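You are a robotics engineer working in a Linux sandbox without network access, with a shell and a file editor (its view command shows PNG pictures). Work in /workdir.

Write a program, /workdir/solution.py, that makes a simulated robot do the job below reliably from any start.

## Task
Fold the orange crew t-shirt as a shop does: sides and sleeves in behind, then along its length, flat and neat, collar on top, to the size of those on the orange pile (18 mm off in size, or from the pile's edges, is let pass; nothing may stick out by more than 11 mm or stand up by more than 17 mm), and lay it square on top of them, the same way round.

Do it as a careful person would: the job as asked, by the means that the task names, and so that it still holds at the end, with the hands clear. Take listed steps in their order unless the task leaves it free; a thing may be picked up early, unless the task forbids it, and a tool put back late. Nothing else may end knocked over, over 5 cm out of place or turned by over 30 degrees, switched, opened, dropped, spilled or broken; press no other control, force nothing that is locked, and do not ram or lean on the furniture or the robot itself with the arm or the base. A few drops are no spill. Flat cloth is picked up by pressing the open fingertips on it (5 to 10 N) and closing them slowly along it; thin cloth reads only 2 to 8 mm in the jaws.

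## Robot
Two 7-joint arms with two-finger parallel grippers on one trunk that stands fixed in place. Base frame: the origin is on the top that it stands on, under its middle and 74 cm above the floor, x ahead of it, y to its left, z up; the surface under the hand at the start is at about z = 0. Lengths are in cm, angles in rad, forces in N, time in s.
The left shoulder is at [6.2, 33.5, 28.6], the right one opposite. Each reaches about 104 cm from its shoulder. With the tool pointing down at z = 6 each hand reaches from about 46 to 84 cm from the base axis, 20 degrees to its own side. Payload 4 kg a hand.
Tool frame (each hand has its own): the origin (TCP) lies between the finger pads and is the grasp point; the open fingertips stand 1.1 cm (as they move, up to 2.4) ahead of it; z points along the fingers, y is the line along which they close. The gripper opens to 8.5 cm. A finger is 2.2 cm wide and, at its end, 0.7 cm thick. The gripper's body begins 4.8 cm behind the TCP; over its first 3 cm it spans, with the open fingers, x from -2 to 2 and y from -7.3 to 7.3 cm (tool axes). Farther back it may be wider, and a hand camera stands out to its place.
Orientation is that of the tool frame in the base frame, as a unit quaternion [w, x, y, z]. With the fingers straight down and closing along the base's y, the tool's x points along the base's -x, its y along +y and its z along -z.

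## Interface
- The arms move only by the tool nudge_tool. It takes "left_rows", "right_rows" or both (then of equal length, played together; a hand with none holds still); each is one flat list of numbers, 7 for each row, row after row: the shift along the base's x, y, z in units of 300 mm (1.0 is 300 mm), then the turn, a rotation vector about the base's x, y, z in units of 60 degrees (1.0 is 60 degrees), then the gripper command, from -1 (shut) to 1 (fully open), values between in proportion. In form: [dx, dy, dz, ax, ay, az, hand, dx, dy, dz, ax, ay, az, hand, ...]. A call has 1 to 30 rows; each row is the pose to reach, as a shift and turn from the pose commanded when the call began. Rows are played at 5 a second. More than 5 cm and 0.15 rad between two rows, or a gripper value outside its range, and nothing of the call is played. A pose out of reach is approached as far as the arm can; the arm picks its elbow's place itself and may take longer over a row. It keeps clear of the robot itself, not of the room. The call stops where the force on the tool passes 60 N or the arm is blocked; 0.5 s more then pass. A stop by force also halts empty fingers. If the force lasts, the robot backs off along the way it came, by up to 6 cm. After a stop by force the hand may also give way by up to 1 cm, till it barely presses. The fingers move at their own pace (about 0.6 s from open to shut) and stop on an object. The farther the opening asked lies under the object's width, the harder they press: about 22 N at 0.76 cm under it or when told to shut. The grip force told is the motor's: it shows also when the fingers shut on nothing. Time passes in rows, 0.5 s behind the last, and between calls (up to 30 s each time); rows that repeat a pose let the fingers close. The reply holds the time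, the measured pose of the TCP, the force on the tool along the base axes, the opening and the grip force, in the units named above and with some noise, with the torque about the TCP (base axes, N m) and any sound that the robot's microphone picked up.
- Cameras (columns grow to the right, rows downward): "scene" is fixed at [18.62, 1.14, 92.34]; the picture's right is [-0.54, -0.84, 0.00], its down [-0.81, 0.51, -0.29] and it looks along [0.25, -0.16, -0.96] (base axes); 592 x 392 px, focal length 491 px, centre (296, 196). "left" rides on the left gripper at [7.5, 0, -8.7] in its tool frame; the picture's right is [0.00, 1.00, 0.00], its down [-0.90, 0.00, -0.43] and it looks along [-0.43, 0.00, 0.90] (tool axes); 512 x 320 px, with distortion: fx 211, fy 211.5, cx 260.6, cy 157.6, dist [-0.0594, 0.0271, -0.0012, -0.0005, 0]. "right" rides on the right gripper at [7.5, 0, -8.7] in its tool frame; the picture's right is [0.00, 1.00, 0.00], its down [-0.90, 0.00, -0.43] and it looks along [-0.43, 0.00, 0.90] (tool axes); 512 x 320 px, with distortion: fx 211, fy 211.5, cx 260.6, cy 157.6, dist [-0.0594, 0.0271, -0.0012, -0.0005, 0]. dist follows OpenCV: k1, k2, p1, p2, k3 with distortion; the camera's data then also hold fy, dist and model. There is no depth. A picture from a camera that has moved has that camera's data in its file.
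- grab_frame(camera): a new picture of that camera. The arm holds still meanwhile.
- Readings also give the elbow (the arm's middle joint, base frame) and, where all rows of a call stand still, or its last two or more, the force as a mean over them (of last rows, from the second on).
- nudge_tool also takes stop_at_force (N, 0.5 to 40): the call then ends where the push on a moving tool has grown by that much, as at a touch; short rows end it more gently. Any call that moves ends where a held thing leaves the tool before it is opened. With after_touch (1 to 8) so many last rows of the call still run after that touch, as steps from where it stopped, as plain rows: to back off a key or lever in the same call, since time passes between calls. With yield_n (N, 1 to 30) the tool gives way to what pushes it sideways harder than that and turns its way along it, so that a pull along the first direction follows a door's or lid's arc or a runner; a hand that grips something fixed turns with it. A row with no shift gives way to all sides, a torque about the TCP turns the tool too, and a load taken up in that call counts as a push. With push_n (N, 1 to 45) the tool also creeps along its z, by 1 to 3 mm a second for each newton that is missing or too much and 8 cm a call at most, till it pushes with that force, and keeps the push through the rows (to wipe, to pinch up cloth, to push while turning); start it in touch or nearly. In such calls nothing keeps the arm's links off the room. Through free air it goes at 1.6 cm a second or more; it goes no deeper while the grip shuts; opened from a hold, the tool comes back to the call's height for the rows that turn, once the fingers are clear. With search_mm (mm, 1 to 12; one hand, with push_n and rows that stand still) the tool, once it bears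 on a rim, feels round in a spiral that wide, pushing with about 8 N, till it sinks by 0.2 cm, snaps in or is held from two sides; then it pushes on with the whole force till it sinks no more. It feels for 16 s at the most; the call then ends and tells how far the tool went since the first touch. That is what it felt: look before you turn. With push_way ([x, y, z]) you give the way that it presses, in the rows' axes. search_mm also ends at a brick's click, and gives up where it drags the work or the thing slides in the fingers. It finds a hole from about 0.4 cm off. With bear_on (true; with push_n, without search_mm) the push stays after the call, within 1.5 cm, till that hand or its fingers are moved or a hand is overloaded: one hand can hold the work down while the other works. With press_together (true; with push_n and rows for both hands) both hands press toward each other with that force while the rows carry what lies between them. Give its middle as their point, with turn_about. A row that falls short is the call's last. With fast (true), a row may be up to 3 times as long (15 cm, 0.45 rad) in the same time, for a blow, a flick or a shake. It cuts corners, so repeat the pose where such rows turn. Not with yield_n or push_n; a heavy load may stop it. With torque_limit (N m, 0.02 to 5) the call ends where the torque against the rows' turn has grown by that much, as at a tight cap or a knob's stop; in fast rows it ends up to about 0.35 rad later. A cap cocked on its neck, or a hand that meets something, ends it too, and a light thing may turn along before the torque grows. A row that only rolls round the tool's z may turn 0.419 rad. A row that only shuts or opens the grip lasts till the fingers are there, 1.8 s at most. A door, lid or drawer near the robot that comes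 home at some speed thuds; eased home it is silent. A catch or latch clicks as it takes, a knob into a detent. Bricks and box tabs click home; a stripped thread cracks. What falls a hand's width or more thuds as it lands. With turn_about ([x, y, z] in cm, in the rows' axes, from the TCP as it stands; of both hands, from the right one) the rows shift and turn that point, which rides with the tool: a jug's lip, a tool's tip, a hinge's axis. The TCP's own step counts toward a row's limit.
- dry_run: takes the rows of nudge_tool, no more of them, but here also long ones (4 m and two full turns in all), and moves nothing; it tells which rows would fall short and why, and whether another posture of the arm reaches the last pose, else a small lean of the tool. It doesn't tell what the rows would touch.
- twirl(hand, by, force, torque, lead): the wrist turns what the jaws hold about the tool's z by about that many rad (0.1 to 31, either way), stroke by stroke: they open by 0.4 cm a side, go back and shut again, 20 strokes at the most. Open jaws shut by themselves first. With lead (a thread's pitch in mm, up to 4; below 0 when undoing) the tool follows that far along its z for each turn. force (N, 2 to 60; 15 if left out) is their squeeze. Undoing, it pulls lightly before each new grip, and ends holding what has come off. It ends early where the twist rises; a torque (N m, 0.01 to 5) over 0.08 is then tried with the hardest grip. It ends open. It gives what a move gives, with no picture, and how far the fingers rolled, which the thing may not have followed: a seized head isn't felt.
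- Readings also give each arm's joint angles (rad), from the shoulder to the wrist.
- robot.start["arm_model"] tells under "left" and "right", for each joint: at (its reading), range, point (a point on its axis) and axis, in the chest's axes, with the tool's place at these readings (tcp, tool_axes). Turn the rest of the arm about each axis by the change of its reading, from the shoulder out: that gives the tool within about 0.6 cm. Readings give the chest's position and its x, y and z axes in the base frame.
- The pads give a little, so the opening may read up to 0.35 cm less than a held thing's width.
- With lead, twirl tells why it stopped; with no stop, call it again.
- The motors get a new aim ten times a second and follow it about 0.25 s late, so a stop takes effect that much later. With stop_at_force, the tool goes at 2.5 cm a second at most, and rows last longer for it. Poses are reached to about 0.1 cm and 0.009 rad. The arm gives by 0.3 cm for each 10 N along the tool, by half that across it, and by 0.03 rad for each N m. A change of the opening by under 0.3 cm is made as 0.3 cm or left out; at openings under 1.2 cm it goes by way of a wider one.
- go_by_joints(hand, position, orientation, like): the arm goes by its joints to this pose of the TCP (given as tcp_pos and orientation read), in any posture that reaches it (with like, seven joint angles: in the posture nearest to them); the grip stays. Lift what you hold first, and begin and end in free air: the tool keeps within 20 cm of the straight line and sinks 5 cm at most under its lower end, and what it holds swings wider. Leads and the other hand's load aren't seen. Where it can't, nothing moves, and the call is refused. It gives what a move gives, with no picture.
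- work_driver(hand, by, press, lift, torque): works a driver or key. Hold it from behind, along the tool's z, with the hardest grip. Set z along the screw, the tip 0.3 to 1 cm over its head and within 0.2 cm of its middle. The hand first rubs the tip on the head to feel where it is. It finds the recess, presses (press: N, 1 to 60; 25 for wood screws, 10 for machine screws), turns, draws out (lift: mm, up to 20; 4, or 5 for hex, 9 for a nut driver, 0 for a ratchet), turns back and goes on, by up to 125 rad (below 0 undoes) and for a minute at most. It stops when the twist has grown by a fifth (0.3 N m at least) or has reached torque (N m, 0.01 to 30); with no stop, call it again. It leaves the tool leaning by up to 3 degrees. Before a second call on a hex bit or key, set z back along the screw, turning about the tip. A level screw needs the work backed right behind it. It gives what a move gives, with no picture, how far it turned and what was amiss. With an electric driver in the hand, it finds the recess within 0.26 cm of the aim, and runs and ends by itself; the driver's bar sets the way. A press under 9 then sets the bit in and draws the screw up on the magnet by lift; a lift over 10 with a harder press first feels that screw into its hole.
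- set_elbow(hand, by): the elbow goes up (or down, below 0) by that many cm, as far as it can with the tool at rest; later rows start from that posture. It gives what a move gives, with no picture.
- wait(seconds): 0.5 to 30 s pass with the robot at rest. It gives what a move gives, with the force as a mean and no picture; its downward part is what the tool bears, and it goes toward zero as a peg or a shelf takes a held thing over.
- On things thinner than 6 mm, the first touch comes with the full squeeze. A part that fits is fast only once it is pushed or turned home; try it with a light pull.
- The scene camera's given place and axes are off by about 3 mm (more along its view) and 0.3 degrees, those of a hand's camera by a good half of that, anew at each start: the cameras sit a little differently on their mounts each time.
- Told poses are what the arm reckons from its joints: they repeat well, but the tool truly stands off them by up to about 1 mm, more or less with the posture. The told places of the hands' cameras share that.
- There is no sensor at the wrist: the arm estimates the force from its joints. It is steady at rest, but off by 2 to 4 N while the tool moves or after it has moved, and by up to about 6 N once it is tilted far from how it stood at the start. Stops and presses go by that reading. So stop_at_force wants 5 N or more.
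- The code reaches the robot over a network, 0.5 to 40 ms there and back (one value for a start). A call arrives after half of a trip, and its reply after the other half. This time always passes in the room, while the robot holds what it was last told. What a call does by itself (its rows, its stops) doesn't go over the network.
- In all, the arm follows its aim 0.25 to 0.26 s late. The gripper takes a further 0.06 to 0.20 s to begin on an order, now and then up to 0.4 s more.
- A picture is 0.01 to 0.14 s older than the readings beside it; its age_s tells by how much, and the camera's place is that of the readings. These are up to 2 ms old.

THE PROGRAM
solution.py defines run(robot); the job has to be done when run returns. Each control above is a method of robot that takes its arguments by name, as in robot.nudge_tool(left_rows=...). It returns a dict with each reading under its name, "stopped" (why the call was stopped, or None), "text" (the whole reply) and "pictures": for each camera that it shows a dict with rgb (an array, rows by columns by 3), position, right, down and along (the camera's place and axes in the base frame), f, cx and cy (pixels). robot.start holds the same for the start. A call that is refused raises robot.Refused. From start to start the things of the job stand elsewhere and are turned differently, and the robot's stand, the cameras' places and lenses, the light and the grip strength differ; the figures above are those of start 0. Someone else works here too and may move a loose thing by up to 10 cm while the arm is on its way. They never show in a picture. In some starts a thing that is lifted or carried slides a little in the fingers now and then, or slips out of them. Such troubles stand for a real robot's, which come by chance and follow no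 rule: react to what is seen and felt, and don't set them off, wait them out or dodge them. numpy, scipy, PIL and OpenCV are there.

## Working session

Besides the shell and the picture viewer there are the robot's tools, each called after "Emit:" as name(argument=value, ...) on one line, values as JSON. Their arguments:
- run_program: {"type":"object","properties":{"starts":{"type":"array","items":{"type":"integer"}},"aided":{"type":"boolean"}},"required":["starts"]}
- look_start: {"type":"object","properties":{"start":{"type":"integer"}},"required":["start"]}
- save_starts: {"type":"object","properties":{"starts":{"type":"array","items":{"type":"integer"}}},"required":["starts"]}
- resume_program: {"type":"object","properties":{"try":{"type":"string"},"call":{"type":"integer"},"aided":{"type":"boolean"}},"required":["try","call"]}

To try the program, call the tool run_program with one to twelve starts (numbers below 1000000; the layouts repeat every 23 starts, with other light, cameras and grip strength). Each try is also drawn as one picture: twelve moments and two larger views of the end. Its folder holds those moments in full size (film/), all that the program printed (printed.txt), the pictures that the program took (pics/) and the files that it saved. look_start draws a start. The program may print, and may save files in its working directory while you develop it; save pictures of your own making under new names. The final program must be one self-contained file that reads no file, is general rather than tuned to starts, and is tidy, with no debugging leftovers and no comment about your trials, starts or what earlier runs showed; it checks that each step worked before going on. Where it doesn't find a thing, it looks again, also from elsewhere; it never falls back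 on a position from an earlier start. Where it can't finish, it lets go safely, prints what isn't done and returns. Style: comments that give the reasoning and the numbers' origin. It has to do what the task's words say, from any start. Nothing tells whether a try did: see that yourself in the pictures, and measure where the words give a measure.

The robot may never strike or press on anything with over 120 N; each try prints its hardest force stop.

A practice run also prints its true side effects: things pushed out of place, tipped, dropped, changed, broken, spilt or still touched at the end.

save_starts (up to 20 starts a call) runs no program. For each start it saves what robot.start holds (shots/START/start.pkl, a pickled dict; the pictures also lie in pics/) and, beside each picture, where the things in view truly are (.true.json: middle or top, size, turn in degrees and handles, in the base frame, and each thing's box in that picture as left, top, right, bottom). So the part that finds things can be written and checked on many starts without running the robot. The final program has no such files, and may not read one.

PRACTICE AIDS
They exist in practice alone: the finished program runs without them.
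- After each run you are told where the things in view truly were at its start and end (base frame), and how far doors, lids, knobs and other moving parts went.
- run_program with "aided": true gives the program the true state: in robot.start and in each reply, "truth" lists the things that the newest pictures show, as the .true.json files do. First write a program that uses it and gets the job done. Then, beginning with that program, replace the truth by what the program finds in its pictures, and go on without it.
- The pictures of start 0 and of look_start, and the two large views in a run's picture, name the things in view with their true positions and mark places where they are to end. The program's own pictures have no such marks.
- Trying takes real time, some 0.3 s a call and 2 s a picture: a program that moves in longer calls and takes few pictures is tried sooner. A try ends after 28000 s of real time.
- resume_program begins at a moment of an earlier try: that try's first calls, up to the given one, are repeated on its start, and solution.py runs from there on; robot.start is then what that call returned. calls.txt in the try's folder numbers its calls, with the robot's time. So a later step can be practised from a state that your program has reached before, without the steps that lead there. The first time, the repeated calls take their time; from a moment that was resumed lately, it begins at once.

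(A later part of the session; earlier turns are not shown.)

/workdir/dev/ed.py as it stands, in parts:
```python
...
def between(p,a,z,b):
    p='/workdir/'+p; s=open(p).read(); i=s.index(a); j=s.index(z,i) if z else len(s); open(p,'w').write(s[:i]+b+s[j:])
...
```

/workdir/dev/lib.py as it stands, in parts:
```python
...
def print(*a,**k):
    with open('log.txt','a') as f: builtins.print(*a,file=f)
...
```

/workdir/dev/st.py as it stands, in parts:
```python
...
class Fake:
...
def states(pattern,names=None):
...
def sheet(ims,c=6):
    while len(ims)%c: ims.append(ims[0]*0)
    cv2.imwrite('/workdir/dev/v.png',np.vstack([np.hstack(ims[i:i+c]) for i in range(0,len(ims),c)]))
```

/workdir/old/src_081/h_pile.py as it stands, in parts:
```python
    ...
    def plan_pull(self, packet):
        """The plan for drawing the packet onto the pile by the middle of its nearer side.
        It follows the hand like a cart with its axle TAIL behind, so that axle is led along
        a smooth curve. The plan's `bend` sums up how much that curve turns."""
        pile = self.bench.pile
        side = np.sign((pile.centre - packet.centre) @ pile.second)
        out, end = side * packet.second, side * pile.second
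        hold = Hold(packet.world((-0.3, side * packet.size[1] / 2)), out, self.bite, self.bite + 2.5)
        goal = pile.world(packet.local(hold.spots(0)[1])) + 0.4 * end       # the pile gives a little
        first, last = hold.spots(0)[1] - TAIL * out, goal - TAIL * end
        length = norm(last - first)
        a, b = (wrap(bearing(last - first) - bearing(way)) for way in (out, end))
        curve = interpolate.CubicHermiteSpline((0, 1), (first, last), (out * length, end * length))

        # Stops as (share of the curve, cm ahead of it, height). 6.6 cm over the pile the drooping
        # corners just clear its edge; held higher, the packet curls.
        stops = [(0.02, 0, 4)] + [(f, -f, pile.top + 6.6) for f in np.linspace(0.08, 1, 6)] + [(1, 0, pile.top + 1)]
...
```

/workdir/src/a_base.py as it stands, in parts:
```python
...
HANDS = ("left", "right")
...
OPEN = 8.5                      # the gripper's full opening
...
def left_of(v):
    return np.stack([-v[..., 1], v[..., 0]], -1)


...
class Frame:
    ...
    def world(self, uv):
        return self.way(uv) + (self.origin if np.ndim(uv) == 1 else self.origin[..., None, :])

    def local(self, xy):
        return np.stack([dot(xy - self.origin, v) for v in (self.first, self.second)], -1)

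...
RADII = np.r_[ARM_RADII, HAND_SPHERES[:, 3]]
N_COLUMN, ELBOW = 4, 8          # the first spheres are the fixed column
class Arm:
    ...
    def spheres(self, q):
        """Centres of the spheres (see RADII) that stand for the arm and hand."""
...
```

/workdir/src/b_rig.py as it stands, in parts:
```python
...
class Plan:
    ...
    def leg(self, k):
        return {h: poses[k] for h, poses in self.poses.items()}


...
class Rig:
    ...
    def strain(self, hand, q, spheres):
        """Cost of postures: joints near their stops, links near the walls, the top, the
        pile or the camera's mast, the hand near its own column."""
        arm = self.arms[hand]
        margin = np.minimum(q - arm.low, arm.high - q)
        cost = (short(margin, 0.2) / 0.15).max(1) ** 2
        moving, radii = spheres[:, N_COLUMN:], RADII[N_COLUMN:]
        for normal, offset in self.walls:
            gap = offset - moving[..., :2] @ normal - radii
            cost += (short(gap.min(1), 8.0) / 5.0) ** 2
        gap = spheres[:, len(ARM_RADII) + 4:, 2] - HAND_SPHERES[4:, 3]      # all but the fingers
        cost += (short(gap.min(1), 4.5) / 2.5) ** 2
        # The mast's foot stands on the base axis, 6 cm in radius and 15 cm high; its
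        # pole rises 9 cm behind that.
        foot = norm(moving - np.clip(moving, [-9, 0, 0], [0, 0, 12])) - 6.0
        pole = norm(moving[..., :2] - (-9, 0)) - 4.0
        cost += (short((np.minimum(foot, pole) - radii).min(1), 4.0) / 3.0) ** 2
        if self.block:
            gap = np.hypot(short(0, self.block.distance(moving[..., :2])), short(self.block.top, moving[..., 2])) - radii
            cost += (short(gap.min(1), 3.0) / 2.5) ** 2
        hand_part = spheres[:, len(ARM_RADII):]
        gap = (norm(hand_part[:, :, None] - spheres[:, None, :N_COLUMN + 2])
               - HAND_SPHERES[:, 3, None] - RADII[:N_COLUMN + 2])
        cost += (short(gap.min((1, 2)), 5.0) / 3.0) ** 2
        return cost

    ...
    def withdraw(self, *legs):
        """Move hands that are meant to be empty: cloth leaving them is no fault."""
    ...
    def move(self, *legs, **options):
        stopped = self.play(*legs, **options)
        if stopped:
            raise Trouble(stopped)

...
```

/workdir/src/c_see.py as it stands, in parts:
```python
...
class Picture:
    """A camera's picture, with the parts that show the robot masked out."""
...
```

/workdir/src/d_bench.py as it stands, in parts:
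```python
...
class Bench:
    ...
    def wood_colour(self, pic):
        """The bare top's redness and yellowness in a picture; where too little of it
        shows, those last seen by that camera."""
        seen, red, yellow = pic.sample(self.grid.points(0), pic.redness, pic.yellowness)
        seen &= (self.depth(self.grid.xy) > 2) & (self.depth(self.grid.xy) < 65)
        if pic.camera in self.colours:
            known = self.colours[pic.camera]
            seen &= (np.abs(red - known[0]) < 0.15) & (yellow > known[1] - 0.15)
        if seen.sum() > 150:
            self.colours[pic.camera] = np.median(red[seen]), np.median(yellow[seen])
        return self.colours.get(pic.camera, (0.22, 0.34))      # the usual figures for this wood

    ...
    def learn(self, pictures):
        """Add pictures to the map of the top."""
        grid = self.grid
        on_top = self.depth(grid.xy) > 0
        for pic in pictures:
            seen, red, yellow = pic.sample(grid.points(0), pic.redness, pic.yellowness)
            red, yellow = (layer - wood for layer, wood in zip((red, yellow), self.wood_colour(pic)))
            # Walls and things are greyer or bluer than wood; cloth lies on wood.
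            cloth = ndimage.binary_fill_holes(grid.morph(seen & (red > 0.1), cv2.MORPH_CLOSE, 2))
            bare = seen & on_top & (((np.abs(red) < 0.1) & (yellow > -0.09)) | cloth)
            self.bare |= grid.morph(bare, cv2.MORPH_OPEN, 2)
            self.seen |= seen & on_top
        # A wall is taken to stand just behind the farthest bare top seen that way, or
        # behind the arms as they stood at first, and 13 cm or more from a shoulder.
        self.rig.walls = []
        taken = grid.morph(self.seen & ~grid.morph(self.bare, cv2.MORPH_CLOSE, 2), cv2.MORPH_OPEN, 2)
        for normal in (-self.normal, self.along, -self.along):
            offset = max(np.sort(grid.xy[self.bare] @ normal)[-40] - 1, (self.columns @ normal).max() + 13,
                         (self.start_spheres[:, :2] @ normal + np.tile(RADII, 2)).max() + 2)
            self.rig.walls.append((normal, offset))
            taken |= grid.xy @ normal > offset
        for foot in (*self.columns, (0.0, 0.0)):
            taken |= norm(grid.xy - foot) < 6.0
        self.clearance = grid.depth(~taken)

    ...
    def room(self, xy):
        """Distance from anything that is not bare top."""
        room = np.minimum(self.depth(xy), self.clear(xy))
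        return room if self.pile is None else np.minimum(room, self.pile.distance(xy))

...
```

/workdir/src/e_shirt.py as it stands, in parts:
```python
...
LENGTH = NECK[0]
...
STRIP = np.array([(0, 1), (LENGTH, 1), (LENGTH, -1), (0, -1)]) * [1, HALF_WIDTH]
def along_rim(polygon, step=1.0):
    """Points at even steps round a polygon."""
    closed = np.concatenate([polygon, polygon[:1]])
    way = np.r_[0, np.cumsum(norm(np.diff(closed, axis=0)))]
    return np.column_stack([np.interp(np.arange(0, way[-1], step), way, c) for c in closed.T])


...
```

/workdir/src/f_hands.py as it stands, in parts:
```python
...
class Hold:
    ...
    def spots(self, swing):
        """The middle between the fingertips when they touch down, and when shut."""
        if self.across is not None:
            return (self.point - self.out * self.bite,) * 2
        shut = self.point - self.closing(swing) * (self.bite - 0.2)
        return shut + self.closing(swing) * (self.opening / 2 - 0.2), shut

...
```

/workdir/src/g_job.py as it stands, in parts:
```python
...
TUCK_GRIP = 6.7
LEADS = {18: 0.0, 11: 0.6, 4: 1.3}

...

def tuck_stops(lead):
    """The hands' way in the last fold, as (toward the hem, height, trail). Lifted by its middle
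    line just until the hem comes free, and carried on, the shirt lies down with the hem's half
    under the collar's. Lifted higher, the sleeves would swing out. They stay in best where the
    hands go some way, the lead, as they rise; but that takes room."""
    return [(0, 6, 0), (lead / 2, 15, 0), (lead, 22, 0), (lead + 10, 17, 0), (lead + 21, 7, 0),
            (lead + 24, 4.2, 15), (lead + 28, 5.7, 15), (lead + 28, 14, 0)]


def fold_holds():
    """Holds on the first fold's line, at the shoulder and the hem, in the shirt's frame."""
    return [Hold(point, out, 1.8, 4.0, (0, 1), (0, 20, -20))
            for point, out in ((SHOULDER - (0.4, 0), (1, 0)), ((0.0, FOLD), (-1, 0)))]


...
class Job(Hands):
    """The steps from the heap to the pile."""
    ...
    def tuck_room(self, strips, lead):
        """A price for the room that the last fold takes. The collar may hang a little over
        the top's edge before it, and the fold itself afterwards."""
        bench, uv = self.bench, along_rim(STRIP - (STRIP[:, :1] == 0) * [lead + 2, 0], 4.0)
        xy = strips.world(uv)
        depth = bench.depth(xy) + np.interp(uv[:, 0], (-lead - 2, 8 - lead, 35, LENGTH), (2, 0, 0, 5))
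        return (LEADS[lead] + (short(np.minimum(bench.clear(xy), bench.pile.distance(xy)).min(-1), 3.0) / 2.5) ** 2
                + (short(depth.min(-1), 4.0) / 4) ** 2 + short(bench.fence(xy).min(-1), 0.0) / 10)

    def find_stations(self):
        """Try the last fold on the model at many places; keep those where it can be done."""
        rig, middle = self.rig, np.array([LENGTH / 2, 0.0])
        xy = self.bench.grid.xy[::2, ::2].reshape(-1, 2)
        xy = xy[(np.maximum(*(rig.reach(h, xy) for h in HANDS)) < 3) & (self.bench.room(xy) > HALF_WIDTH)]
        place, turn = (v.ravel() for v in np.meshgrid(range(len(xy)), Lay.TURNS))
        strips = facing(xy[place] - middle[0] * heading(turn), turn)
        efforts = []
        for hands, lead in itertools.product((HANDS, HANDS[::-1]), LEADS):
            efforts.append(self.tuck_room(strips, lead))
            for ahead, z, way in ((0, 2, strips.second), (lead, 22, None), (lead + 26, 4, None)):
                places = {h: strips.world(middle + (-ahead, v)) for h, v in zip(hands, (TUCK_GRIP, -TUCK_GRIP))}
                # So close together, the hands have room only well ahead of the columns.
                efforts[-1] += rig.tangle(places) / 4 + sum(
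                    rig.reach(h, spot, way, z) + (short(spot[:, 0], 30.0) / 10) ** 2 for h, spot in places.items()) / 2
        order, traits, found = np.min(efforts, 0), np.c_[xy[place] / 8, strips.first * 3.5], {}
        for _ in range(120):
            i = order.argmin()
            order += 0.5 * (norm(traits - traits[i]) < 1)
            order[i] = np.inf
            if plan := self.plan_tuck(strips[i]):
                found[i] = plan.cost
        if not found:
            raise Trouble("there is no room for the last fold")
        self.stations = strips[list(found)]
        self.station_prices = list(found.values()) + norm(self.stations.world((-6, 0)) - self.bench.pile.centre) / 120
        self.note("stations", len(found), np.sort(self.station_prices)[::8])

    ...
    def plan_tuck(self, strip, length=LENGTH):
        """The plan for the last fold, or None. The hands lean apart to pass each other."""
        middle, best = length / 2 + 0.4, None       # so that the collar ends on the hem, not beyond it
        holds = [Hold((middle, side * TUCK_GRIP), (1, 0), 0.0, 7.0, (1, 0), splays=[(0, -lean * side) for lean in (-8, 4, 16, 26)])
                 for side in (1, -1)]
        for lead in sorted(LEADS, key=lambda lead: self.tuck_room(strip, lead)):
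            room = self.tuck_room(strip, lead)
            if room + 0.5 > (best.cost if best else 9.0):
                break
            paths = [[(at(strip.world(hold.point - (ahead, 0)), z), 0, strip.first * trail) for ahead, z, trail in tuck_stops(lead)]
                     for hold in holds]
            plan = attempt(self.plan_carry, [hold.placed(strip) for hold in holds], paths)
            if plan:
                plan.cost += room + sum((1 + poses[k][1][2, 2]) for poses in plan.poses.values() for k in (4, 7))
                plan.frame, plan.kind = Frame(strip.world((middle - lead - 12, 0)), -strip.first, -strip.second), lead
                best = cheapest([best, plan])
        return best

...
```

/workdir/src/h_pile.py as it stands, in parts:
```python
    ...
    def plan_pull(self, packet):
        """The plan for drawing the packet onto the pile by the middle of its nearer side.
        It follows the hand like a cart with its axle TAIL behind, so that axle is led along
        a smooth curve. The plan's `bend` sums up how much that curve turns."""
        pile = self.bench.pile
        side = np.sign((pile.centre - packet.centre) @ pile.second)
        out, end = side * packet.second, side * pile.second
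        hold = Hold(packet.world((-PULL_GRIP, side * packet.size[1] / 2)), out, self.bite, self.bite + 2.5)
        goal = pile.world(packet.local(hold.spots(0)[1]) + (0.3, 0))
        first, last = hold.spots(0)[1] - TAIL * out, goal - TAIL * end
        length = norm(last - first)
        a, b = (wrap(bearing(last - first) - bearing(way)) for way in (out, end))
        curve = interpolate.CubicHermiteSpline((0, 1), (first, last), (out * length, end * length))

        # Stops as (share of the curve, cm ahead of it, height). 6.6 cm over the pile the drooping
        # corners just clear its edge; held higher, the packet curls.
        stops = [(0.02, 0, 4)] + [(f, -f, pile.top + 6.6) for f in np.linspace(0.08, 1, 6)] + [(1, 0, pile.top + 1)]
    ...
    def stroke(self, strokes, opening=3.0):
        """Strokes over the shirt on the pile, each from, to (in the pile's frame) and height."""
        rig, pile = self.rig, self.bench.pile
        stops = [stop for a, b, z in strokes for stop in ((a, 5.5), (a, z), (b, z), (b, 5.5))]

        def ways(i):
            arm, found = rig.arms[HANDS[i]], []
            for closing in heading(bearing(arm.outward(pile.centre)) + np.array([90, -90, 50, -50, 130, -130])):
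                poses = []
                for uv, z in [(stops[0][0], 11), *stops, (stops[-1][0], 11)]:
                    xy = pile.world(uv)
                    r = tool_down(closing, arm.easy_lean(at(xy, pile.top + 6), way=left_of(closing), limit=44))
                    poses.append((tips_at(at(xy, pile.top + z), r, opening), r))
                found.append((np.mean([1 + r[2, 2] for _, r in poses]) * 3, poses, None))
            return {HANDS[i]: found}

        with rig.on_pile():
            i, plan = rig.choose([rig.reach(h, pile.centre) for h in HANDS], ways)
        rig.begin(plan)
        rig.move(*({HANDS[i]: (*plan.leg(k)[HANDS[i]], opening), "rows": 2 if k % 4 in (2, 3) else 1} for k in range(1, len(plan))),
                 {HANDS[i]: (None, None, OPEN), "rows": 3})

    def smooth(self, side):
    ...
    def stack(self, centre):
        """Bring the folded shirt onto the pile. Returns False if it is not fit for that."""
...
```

```bash
cd /workdir; grep -hE "CMP|Error|line " runs/089*/log.txt | cut -c1-220; python3 - <<'X'
import glob,cv2,numpy as np
fs=sorted(f for f in glob.glob('/workdir/runs/089*/pics/*right.png') if '000_' not in f)
cv2.imwrite('/workdir/dev/v.png',np.vstack([np.hstack([cv2.imread(f) for f in fs[i:i+2]]) for i in range(0,len(fs)-1,2)]))
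X
```

```text
CMP [ 0.58  0.4   0.7   2.27 -0.35  0.74  0.22] [ 0.56  0.39  0.67  2.27 -0.34  0.74  0.21] [20. 24. 67.] [20. 25. 67.] gap 32.8 None
CMP [ 0.65  0.39  0.7   2.31 -0.35  0.66  0.15] [ 0.64  0.38  0.67  2.31 -0.33  0.65  0.14] [19. 24. 67.] [19. 24. 67.] gap 32.8 None
CMP [ 0.57  0.38  0.71  1.92 -0.26  1.    0.18] [ 0.57  0.38  0.71  1.92 -0.26  1.    0.18] [20. 25. 68.] [20. 25. 68.] gap 32.2 None
CMP [ 0.44  0.49  0.7   1.44 -0.32  1.32  0.28] [ 0.43  0.49  0.68  1.44 -0.31  1.32  0.28] [25. 25. 66.] [25. 25. 66.] gap 35.4 None
CMP [ 0.23  0.57  0.62  1.13 -0.45  1.35  0.41] [ 0.24  0.57  0.63  1.13 -0.46  1.35  0.42] [29. 28. 64.] [29. 28. 64.] gap 36.0 None
CMP [ 0.01  0.73  0.55  0.69 -0.64  1.43  0.48] [ 0.02  0.73  0.55  0.71 -0.65  1.42  0.48] [34. 33. 60.] [34. 33. 60.] gap 36.6 None
CMP [ 0.02  0.78  0.55  0.72 -0.59  1.45  0.49] [ 0.02  0.78  0.57  0.72 -0.6   1.46  0.49] [36. 33. 58.] [36. 33. 58.] gap 37.8 None
CMP [ 0.04  0.85  0.6   0.73 -0.58  1.49  0.51] [ 0.03  0.85  0.58  0.72 -0.56  1.49  0.5 ] [38. 32. 56.] [38. 33. 56.] gap 39.6 None
CMP [ 0.07  0.74  0.6   1.05 -0.55  1.31  0.63] [ 0.07  0.74  0.59  1.04 -0.54  1.31  0.62] [35. 32. 59.] [35. 32. 59.] gap 38.0 None
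CMP [ 0.07  0.66  0.59  1.29 -0.54  1.16  0.73] [ 0.08  0.67  0.59  1.29 -0.54  1.16  0.72] [32. 32. 62.] [32. 32. 61.] gap 36.1 None
CMP [ 0.07  0.62  0.6   1.49 -0.56  1.03  0.84] [ 0.06  0.61  0.58  1.49 -0.55  1.03  0.83] [31. 32. 63.] [30. 32. 63.] gap 34.8 None
CMP [ 0.02  0.57  0.57  1.67 -0.58  0.9   0.96] [ 0.02  0.57  0.56  1.67 -0.58  0.9   0.95] [29. 33. 64.] [29. 33. 64.] gap 32.9 None
CMP [-0.08  0.53  0.5   1.85 -0.68  0.75  1.14] [-0.08  0.53  0.5   1.85 -0.67  0.75  1.14] [28. 35. 65.] [28. 35. 65.] gap 30.3 None
CMP [-0.34  0.51  0.24  2.   -0.73  0.56  1.3 ] [-0.23  0.52  0.39  2.01 -0.83  0.61  1.39] [25. 40. 65.] [26. 38. 65.] gap 25.0 None
CMP [-0.66  0.53 -0.05  2.13 -0.82  0.38  1.52] [-0.44  0.53  0.25  2.14 -1.04  0.5   1.73] [22. 46. 65.] [25. 43. 65.] gap 18.8 None
CMP [-1.03  0.63 -0.38  2.24 -0.94  0.18  1.82] [-0.67  0.58  0.11  2.25 -1.33  0.44  2.17] [18. 54. 63.] [24. 48. 64.] gap 10.1 None
CMP [-1.1   0.65 -0.43  2.25 -0.95  0.16  1.86] [-0.71  0.6   0.09  2.27 -1.39  0.44  2.26] [17. 56. 62.] [24. 49. 63.] gap 8.3 None
CMP [-1.17  0.68 -0.49  2.26 -0.95  0.12  1.9 ] [-0.75  0.61  0.08  2.28 -1.44  0.45  2.35] [16. 58. 61.] [23. 50. 63.] gap 6.3 None
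CMP [-1.24  0.72 -0.55  2.28 -0.95  0.08  1.94] [-0.78  0.63  0.08  2.3  -1.49  0.46  2.43] [14. 59. 60.] [23. 51. 63.] gap 4.1 None
CMP [ 0.06  0.57 -0.01  1.8   0.01  0.77  0.72] [ 0.06  0.57 -0.01  1.8   0.01  0.78  0.72] [29. 32. 64.] [29. 32. 64.] gap 28.2 None
CMP [ 0.08  0.57 -0.01  1.82  0.01  0.75  0.7 ] [ 0.08  0.57 -0.01  1.82  0.01  0.75  0.7 ] [29. 32. 64.] [29. 32. 64.] gap 28.5 None
CMP [ 0.04  0.58 -0.03  1.47  0.01  1.09  0.77] [ 0.05  0.58 -0.02  1.46  0.01  1.09  0.77] [29. 32. 64.] [29. 32. 64.] gap 28.3 None
CMP [ 0.03  0.69 -0.04  1.    0.02  1.46  0.84] [ 0.04  0.69 -0.02  0.99  0.02  1.46  0.84] [33. 33. 61.] [33. 33. 61.] gap 30.8 None
CMP [-0.12  0.7  -0.11  0.85 -0.09  1.33  1.  ] [-0.11  0.7  -0.1   0.85 -0.1   1.33  1.01] [33. 37. 61.] [33. 37. 61.] gap 27.9 None
CMP [-0.26  0.78 -0.22  0.66 -0.23  1.22  1.18] [-0.25  0.78 -0.2   0.67 -0.25  1.21  1.18] [34. 41. 59.] [34. 41. 59.] gap 26.0 None
CMP [-0.22  0.82 -0.18  0.66 -0.17  1.27  1.15] [-0.21  0.82 -0.15  0.65 -0.18  1.28  1.15] [36. 40. 57.] [36. 40. 57.] gap 27.7 None
CMP [-0.18  0.88 -0.13  0.64 -0.11  1.34  1.13] [-0.17  0.89 -0.11  0.62 -0.13  1.35  1.13] [38. 39. 55.] [38. 39. 55.] gap 29.6 None
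CMP [-0.23  0.79 -0.14  0.9  -0.11  1.2   1.18] [-0.22  0.79 -0.11  0.89 -0.12  1.21  1.19] [35. 40. 58.] [35. 40. 58.] gap 26.8 None
CMP [-0.29  0.73 -0.14  1.11 -0.1   1.09  1.24] [-0.27  0.73 -0.12  1.1  -0.12  1.11  1.24] [33. 41. 60.] [33. 41. 60.] gap 24.5 None
CMP [-0.34  0.69 -0.14  1.28 -0.09  1.    1.28] [-0.32  0.69 -0.12  1.27 -0.11  1.01  1.29] [31. 42. 61.] [31. 42. 61.] gap 22.7 None
CMP [-0.39  0.66 -0.14  1.42 -0.08  0.92  1.34] [-0.37  0.66 -0.11  1.41 -0.1   0.92  1.35] [30. 43. 62.] [30. 43. 62.] gap 21.0 None
CMP [-0.44  0.65 -0.16  1.5  -0.1   0.85  1.39] [-0.42  0.65 -0.13  1.5  -0.12  0.85  1.4 ] [29. 44. 62.] [29. 44. 62.] gap 19.7 None
CMP [-0.5   0.64 -0.18  1.58 -0.12  0.77  1.44] [-0.48  0.64 -0.16  1.58 -0.15  0.77  1.46] [28. 46. 62.] [28. 45. 62.] gap 18.2 None
CMP [-0.56  0.64 -0.22  1.66 -0.14  0.69  1.51] [-0.54  0.64 -0.18  1.65 -0.17  0.7   1.53] [27. 47. 62.] [27. 46. 62.] gap 16.6 None
CMP [-0.62  0.65 -0.25  1.72 -0.16  0.63  1.57] [-0.61  0.64 -0.22  1.71 -0.19  0.63  1.6 ] [26. 48. 62.] [26. 48. 62.] gap 15.1 None
```

View /workdir/dev/v.png

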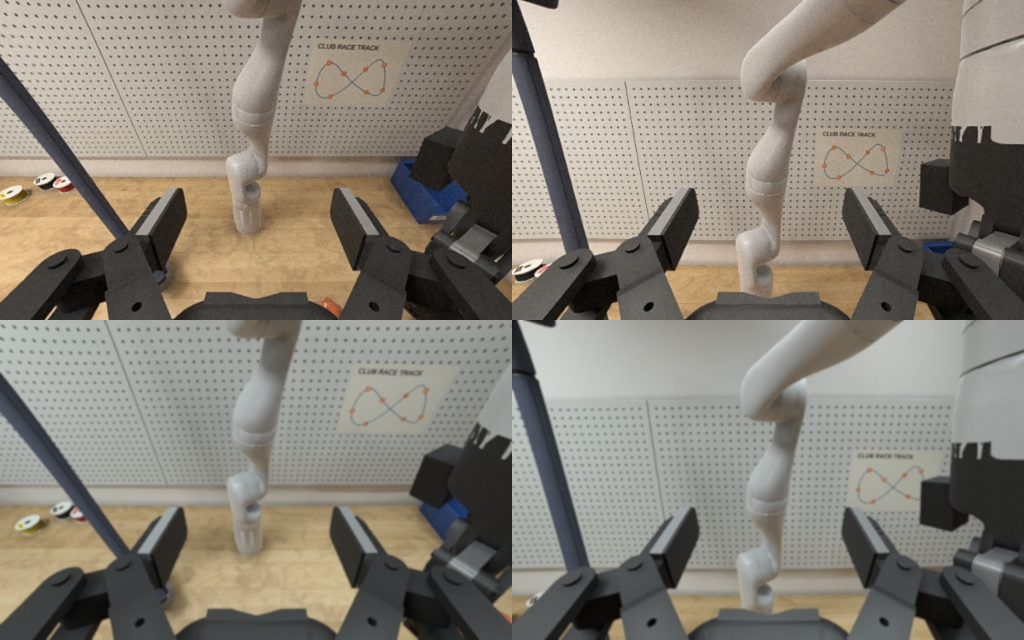

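```bash
cd /workdir/dev; export OMP_NUM_THREADS=1; cat > t40.py <<'X'
from st import *
ims=[]
for d in sorted(x for p in sys.argv[1:] for x in glob.glob('/workdir/runs/'+p)):
    n=int(d.split('start')[-1]); S=pickle.load(open(d+'/states.pkl','rb')); P=pickle.load(open(d+'/pics.pkl','rb'))
    j=Job(Fake(n)); b=j.bench; b.normal=S[0]['normal']; b.along=left_of(b.normal); b.offset=S[0]['offset']; W=[]
    for k,(tag,cam,data) in enumerate(P):
        if data['position'][2]<38: continue
        b.learn([Picture(data,cam,{h:j.rig.arms[h].spheres(np.array([data['joints'][h]]))[0] for h in HANDS})]); W.append([round(float(o)) for _,o in j.rig.walls])
    print(n%23,round(80-b.offset),W[1],W[3],W[8],W[-1])
    im=np.stack([b.bare/np.maximum(b.seen,1)*255.,(b.seen>0)*100,(b.clearance>0)*120],-1).astype('u1')[::-1,::-1]
    ims.append(cv2.resize(im,(400,296)))
sheet(ims,4)
X
python3 t40.py '088*'
```

```text
0 22 [21, 60, 81] [21, 60, 81] [22, 60, 99] [23, 60, 99]
4 41 [39, 81, 44] [39, 81, 44] [40, 81, 73] [41, 81, 73]
5 41 [40, 121, 44] [40, 121, 44] [40, 121, 47] [41, 121, 62]
7 41 [39, 105, 44] [39, 105, 44] [40, 105, 46] [40, 106, 50]
8 42 [41, 113, 69] [41, 115, 69] [42, 122, 83] [42, 122, 83]
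11 47 [48, 106, 45] [48, 106, 45] [49, 106, 55] [49, 106, 56]
12 36 [36, 116, 42] [36, 116, 42] [51, 117, 46] [51, 117, 69]
15 41 [39, 101, 44] [39, 101, 44] [40, 101, 46] [40, 101, 53]
16 48 [48, 115, 40] [48, 116, 40] [49, 116, 40] [49, 116, 69]
18 26 [48, 128, 81] [48, 128, 81] [48, 128, 98] [48, 128, 98]
21 42 [41, 81, 43] [41, 81, 43] [41, 81, 59] [42, 81, 60]
22 43 [43, 111, 43] [43, 111, 43] [43, 111, 45] [43, 112, 55]
```

View /workdir/dev/v.png

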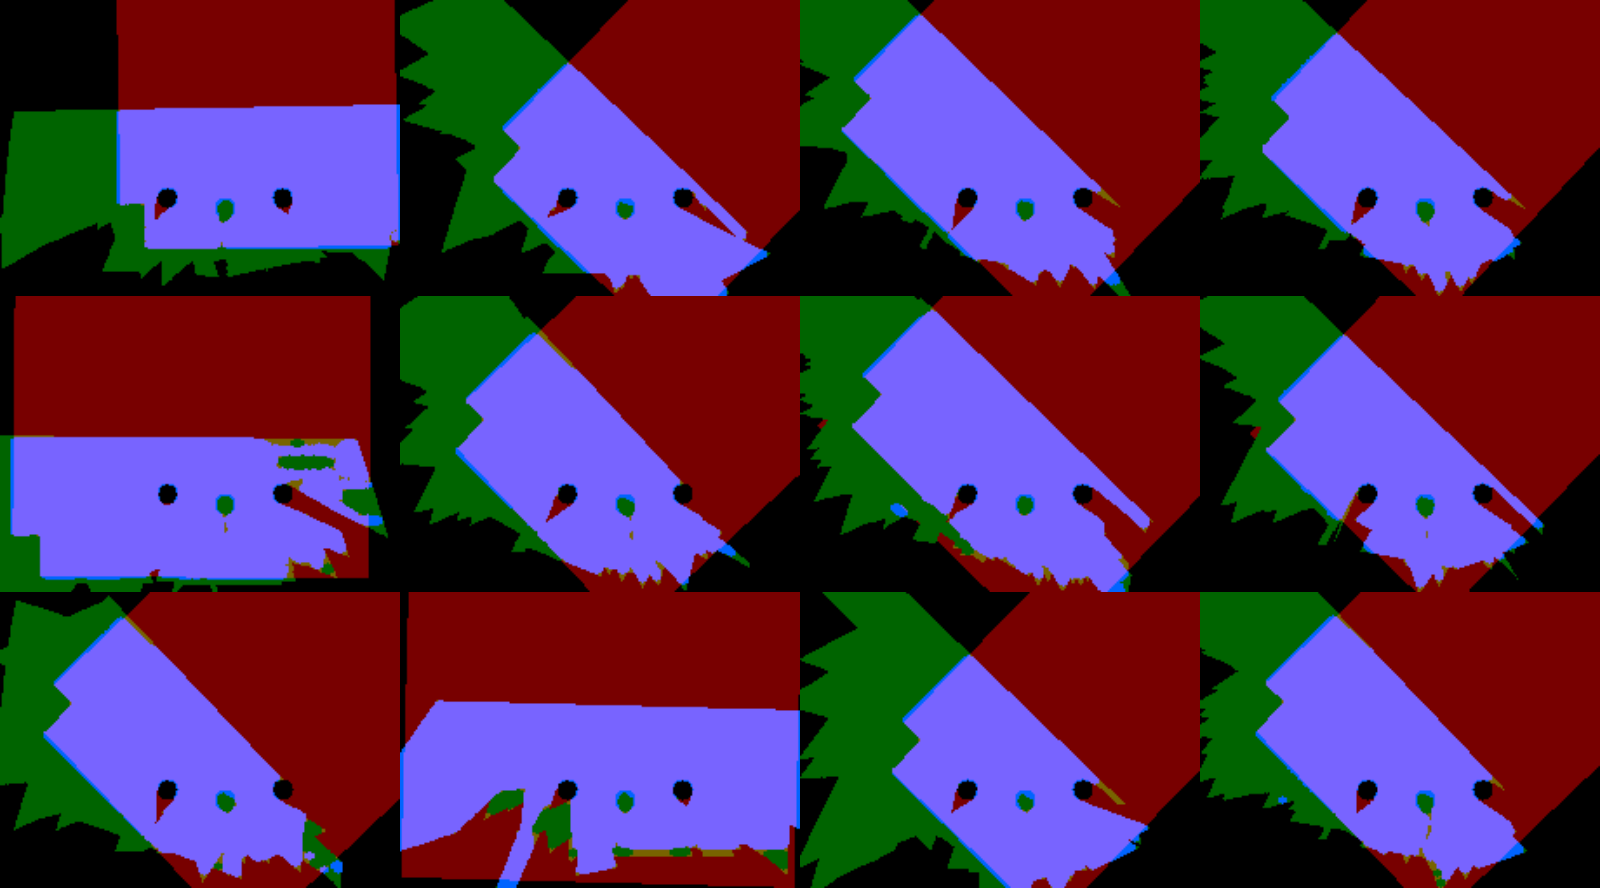

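```bash
cd /workdir; cp -r src old/src_088; python3 - <<'X'
import sys; sys.path.insert(0,'dev'); from ed import *
H='src/h_pile.py'
sub(D,'''            seen &= (np.abs(red - known[0]) < 0.15) & (yellow > known[1] - 0.15)
''','''            seen &= (np.abs(red - known[0]) < 0.15) & (yellow > known[1] - 0.15)
        else:       # only before the robot is it sure to be the top, not a wall
            seen &= np.abs(self.grid.xy @ self.along) < np.abs(self.columns @ self.along).max() + 13
''')
sub(D,'''        self.rig.walls = []
''','''        self.rig.walls = []
        labels = ndimage.label(self.bare)[0]        # a patch apart is something on a wall
        top = grid.xy[labels == np.bincount(labels[self.bare]).argmax()]
''')
sub(D,"np.sort(grid.xy[self.bare] @ normal)[-40]","np.sort(top @ normal)[-40]")
sub(B,'''        for normal, offset in self.walls:
            gap = offset - moving[..., :2] @ normal - radii
''','''        # With the wrist nearly straight, the true elbow may swing 14 cm off the model's.
        stray = np.interp(np.abs(q[:, 5:6]), (0.5, 0.9), (14, 0)) * (np.arange(N_COLUMN, len(RADII)) == ELBOW)
        for normal, offset in self.walls:
            gap = offset - moving[..., :2] @ normal - radii - stray
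''')
sub(G,"LEADS = {18: 0.0, 11: 0.6, 4: 1.3}","LEADS = {18: 0.0, 7: 0.6, 1: 1.3}")
between(G,"def tuck_stops","def fold_holds",'''def tuck_travel(lead):
    """How far the hands go in the last fold. The hem is dragged a little as they rise, and
    they must go 19 cm beyond where it stays, or it is left rolled under."""
    return min(28 + 1.25 * lead, 43)


def tuck_stops(lead):
    """The hands' way in the last fold, as (toward the hem, height, trail). Lifted by its middle
    line just until the hem comes free, and carried on, the shirt lies down with the hem's half
    under the collar's. Lifted higher, the sleeves would swing out. They stay in best where the
    hands go some way, the lead, as they rise; but that takes room."""
    end = tuck_travel(lead)
    return [(0, 6, 0), (lead / 2, 15, 0), (lead, 22, 0), (end - 14.5, 17, 0), (end - 3, 7, 0),
            (end, 4.2, 15), (end + 4, 5.7, 15), (end + 4, 14, 0)]


''')
between(G,"        bench, uv = self.bench, along_rim(STRIP - (STRIP","        return (LEADS[lead]",'''        bench, beyond = self.bench, tuck_travel(lead) + 1 - LENGTH / 2
        uv = along_rim(STRIP - (STRIP[:, :1] == 0) * [beyond, 0], 4.0)
        xy = strips.world(uv)
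        depth = bench.depth(xy) + np.interp(uv[:, 0], (-beyond, 10 - beyond, 35, LENGTH), (2, 0, 0, 5))
''')
sub(G,"(lead + 26, 4, None)","(tuck_travel(lead) + 2, 4, None)")
sub(G,"strip.world((middle - lead - 12, 0))","strip.world((middle - tuck_travel(lead) + 12, 0))")
sub(H,'''        rig.move(*({HANDS[i]: (*plan.leg(k)[HANDS[i]], opening), "rows": 2 if k % 4 in (2, 3) else 1} for k in range(1, len(plan))),
                 {HANDS[i]: (None, None, OPEN), "rows": 3})
''','''        legs = [{HANDS[i]: (*plan.leg(k)[HANDS[i]], opening), "rows": 2 if k % 4 in (2, 3) else 1} for k in range(1, len(plan))]
        rig.withdraw(*legs, {HANDS[i]: (None, None, OPEN), "rows": 3})
''')
sub(H,"packet.local(hold.spots(0)[1]) + (0.3, 0))","packet.local(hold.spots(0)[1]))")
X
cd dev; export OMP_NUM_THREADS=1; python3 t40.py '088*556' '088*564' '088*570' '088*574' '088*560'; python3 t36.py '088*' | cut -c1-170; grep -h -B1 "NOTE stay" ../runs/088*/log.txt | grep strip | cut -c1-150
```

```text
4 41 [39, 81, 44] [39, 81, 44] [40, 81, 73] [41, 81, 73]
8 42 [41, 113, 69] [41, 115, 69] [42, 122, 83] [42, 122, 83]
12 36 [36, 116, 42] [36, 116, 42] [36, 117, 46] [37, 117, 69]
18 26 [26, 47, 81] [26, 47, 81] [26, 47, 98] [27, 47, 98]
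22 43 [43, 111, 43] [43, 111, 43] [43, 111, 45] [43, 112, 55]
088_start552 @ 105 lead 18 cost 0.97 open ['3.99', '4.03'] top 3.8 [40.7, -47.1] -106 [23.3, 23.7] 0.2 0.93 [-0.6, 2.7] -7.7 0.89 cpu 120
    before [[1.2, 6.1, 0.2], [0.3, -3.7, 0.2], [34.2, 8.2, 0.1], [38.9, -2.9, 1.1]]
    after  [[11.8, 2.2, 0.2], [10.9, -6.7, 0.1], [9.4, 0.7, 0.9], [12.2, -2.5, 2.1], [15.6, -8.8, 0.2]]
088_start552 @ 244 lead 11 cost 1.08 open ['3.99', '3.99'] top 4.2 [43.4, -1.9] 81 [23.2, 24.6] -0.0 0.91 [-0.4, -1.5] -2.6 0.84 cpu 134
    before [[1.7, 1.9, 0.6], [0.9, -7.4, 0.1], [33.0, 4.1, 0.1], [38.7, 0.1, 0.1]]
    after  [[12.6, 1.8, 0.1], [13.2, -8.3, 0.1], [13.0, -1.3, 1.0], [15.4, 1.0, 2.2], [20.5, 0.3, 0.2]]
088_start556 @ 211 lead 4 cost 3.25 open ['3.99', '4.03'] top 4.9 [40.7, 6.4] 55 [24.5, 21.2] 0.1 0.88 [0.6, -0.2] 2.9 0.9 cpu 105
    before [[0.2, 2.8, 0.8], [0.8, -9.4, 0.2], [34.0, 5.5, 0.1], [34.0, -2.5, 1.0]]
    after  [[16.9, 4.2, 0.3], [15.4, -8.1, 0.1], [13.8, -1.4, 0.8], [10.4, -1.1, 1.6], [20.7, 2.6, 0.2]]
088_start557 @ 108 lead 18 cost 0.51 open ['4.06', '4.06'] top 4.1 [29.0, -4.9] -119 [24.2, 20.6] 0.1 0.91 [-1.0, 1.7] -1.6 0.89 cpu 108
    before [[-0.1, 3.9, 0.2], [1.3, 0.6, 0.2], [36.4, 6.9, 0.1], [37.4, 0.1, 0.5]]
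    after  [[18.3, 4.7, 0.2], [19.9, -1.4, 0.3], [12.3, 2.3, 0.5], [13.2, -1.3, 0.9], [20.1, 0.6, 0.6]]
088_start559 @ 179 lead 11 cost 0.91 open ['4.05', '4.05'] top 3.6 [53.7, 20.6] 60 [23.3, 22.1] -0.0 0.93 [-1.3, 1.5] -1.1 0.89 cpu 120
    before [[0.5, 4.4, 0.2], [1.0, 0.6, 0.2], [36.5, 7.4, 0.2], [38.2, -3.3, 0.5]]
    after  [[11.9, 6.8, 0.1], [12.8, 2.2, 0.1], [10.7, 6.5, 1.6], [12.5, -0.5, 3.1], [18.5, 1.9, 0.2]]
088_start563 @ 156 lead 4 cost 1.8 open ['4.03', '4.03'] top 3.7 [37.8, 18.3] 61 [23.6, 22.0] 0.3 0.92 [-2.3, 1.4] 1.5 0.88 cpu 121
    before [[0.9, 5.9, 0.2], [1.5, -4.1, 0.2], [36.6, 8.1, 0.1], [38.8, -0.6, 0.5]]
    after  [[13.6, 6.6, 0.1], [16.4, -5.3, 0.2], [13.5, 3.8, 2.4], [13.9, -2.0, 2.7], [19.2, -2.2, 0.2]]
088_start564 @ 146 lead 18 cost 0.45 open ['4.0', '4.03'] top 3.9 [32.2, -9.5] -129 [24.3, 22.3] 0.1 0.91 [-1.1, 1.7] -1.2 0.86 cpu 110
    before [[-0.1, 6.1, 0.2], [0.5, -1.1, 0.2], [37.3, 6.4, 0.1], [37.4, -2.2, 0.5]]
    after  [[19.4, 8.1, 1.3], [19.3, -2.1, 0.9], [12.7, 4.0, 0.5], [14.4, -1.6, 1.1], [19.8, -0.3, 0.9]]
088_start568 @ 107 lead 11 cost 2.12 open ['3.96', '4.07'] top 4.3 [26.6, 3.9] -108 [23.6, 22.1] 0.1 0.92 [-1.7, 0.6] -0.2 0.88 cpu 114
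    before [[0.8, 4.8, 0.2], [1.3, -5.9, 0.2], [37.2, 1.1, 0.5], [35.7, -6.1, 0.1]]
    after  [[12.4, 6.4, 0.1], [13.7, -5.9, 0.1], [12.3, 4.1, 1.9], [13.6, -0.7, 1.4], [19.4, 1.8, 0.2]]
088_start570 @ 178 lead 11 cost 2.11 open ['4.03', '3.97'] top 4.9 
    before [[2.1, 4.5, 0.9], [1.5, -4.6, 0.2], [33.3, 7.1, 0.1], [38.8, -1.3, 0.5]]
    after  [[11.4, 7.4, 0.3], [11.9, -2.3, 0.1], [7.6, 5.6, 0.8], [11.5, 4.9, 1.5], [18.8, 2.6, 0.2]]
088_start574 @ 177 lead 18 cost 0.35 open ['4.03', '4.03'] top 4.8 [58.2, 20.4] 47 [24.4, 20.8] 0.1 0.92 [-0.7, -0.4] 1.0 0.91 cpu 115
    before [[1.2, 0.6, 0.2], [0.7, -3.9, 0.2], [38.2, -1.5, 0.5], [37.2, -7.0, 0.1]]
    after  [[18.4, 4.0, 1.0], [19.2, -2.1, 0.5], [12.8, 2.0, 0.9], [12.7, -0.9, 0.6], [19.9, 2.4, 0.5]]
NOTE strip 47.7 [19.8, 19.5, 19.5, 19.5, 19.5, 19.3, 19.0, 19.3, 19.3] [-1.3, -1.1] [-0.2, 0.3, -0.2, -0.1, 0.3] cpu 118
NOTE strip 47.7 [19.6, 19.7, 19.4, 19.3, 19.2, 20.1, 19.9, 20.0, 19.7] [0.9, 1.8] [-0.2, 0.1, 0.2, -0.2, 0.7] cpu 132
NOTE strip 47.5 [19.7, 19.9, 19.6, 19.0, 19.4, 19.7, 20.3, 19.8, 18.8] [-0.3, -0.7] [-0.4, 0.1, 0.1, -0.2, 0.2] cpu 103
NOTE strip 46.6 [19.0, 19.9, 20.1, 19.5, 19.7, 20.1, 20.4, 19.6, 18.0] [-0.4, -0.8] [-0.5, 0.2, 0.1, -0.1, 0.3] cpu 104
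NOTE strip 47.6 [18.2, 18.9, 19.4, 19.6, 19.5, 19.4, 19.2, 18.9, 18.7] [-0.4, -0.9] [0.2, -0.1, -0.2, 0.1, 0.3] cpu 107
NOTE strip 47.7 [18.3, 18.7, 19.0, 19.4, 19.4, 19.3, 19.0, 18.8, 18.3] [-0.6, -1.1] [0.1, -0.0, -0.2, 0.0, 0.4] cpu 118
NOTE strip 47.5 [20.5, 20.8, 20.8, 20.2, 19.6, 19.4, 19.1, 18.9, 18.5] [-1.0, -1.8] [0.1, 0.0, -0.0, -0.1, 0.3] cpu 119
NOTE strip 47.5 [20.4, 20.5, 20.5, 20.0, 19.5, 19.2, 19.0, 18.9, 18.6] [-1.0, -1.7] [0.1, 0.0, -0.0, -0.1, 0.4] cpu 120
NOTE strip 47.1 [19.4, 18.9, 18.8, 18.7, 19.1, 19.4, 19.4, 19.6, 19.6] [-0.4, -0.9] [0.3, -0.1, -0.1, 0.0, 0.1] cpu 109
NOTE strip 47.0 [18.9, 18.9, 18.6, 18.6, 18.9, 19.1, 18.8, 18.2, 17.7] [-1.3, -0.4] [0.1, -0.1, 0.0, -0.0, 0.2] cpu 123
NOTE strip 47.5 [19.8, 19.6, 19.2, 19.1, 19.0, 19.2, 19.3, 19.2, 18.8] [-0.1, -0.4] [-0.2, 0.1, 0.1, -0.0, -0.3] cpu 111
NOTE strip 49.0 [18.8, 19.0, 19.3, 18.8, 19.5, 19.8, 19.8, 19.5, 19.5] [-1.7, -0.8] [-0.3, 0.3, 0.1, -0.1, 0.1] cpu 122
NOTE strip 48.0 [18.5, 18.8, 19.0, 19.2, 19.1, 18.9, 18.5, 18.7, 18.7] [-0.3, 0.6] [-0.2, 0.2, 0.1, -0.0, -0.2] cpu 112
NOTE strip 48.1 [18.4, 18.9, 19.1, 19.1, 18.7, 18.7, 18.9, 18.7, 18.7] [-0.1, 0.1] [-0.3, 0.1, 0.1, -0.2, -0.3] cpu 113
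```

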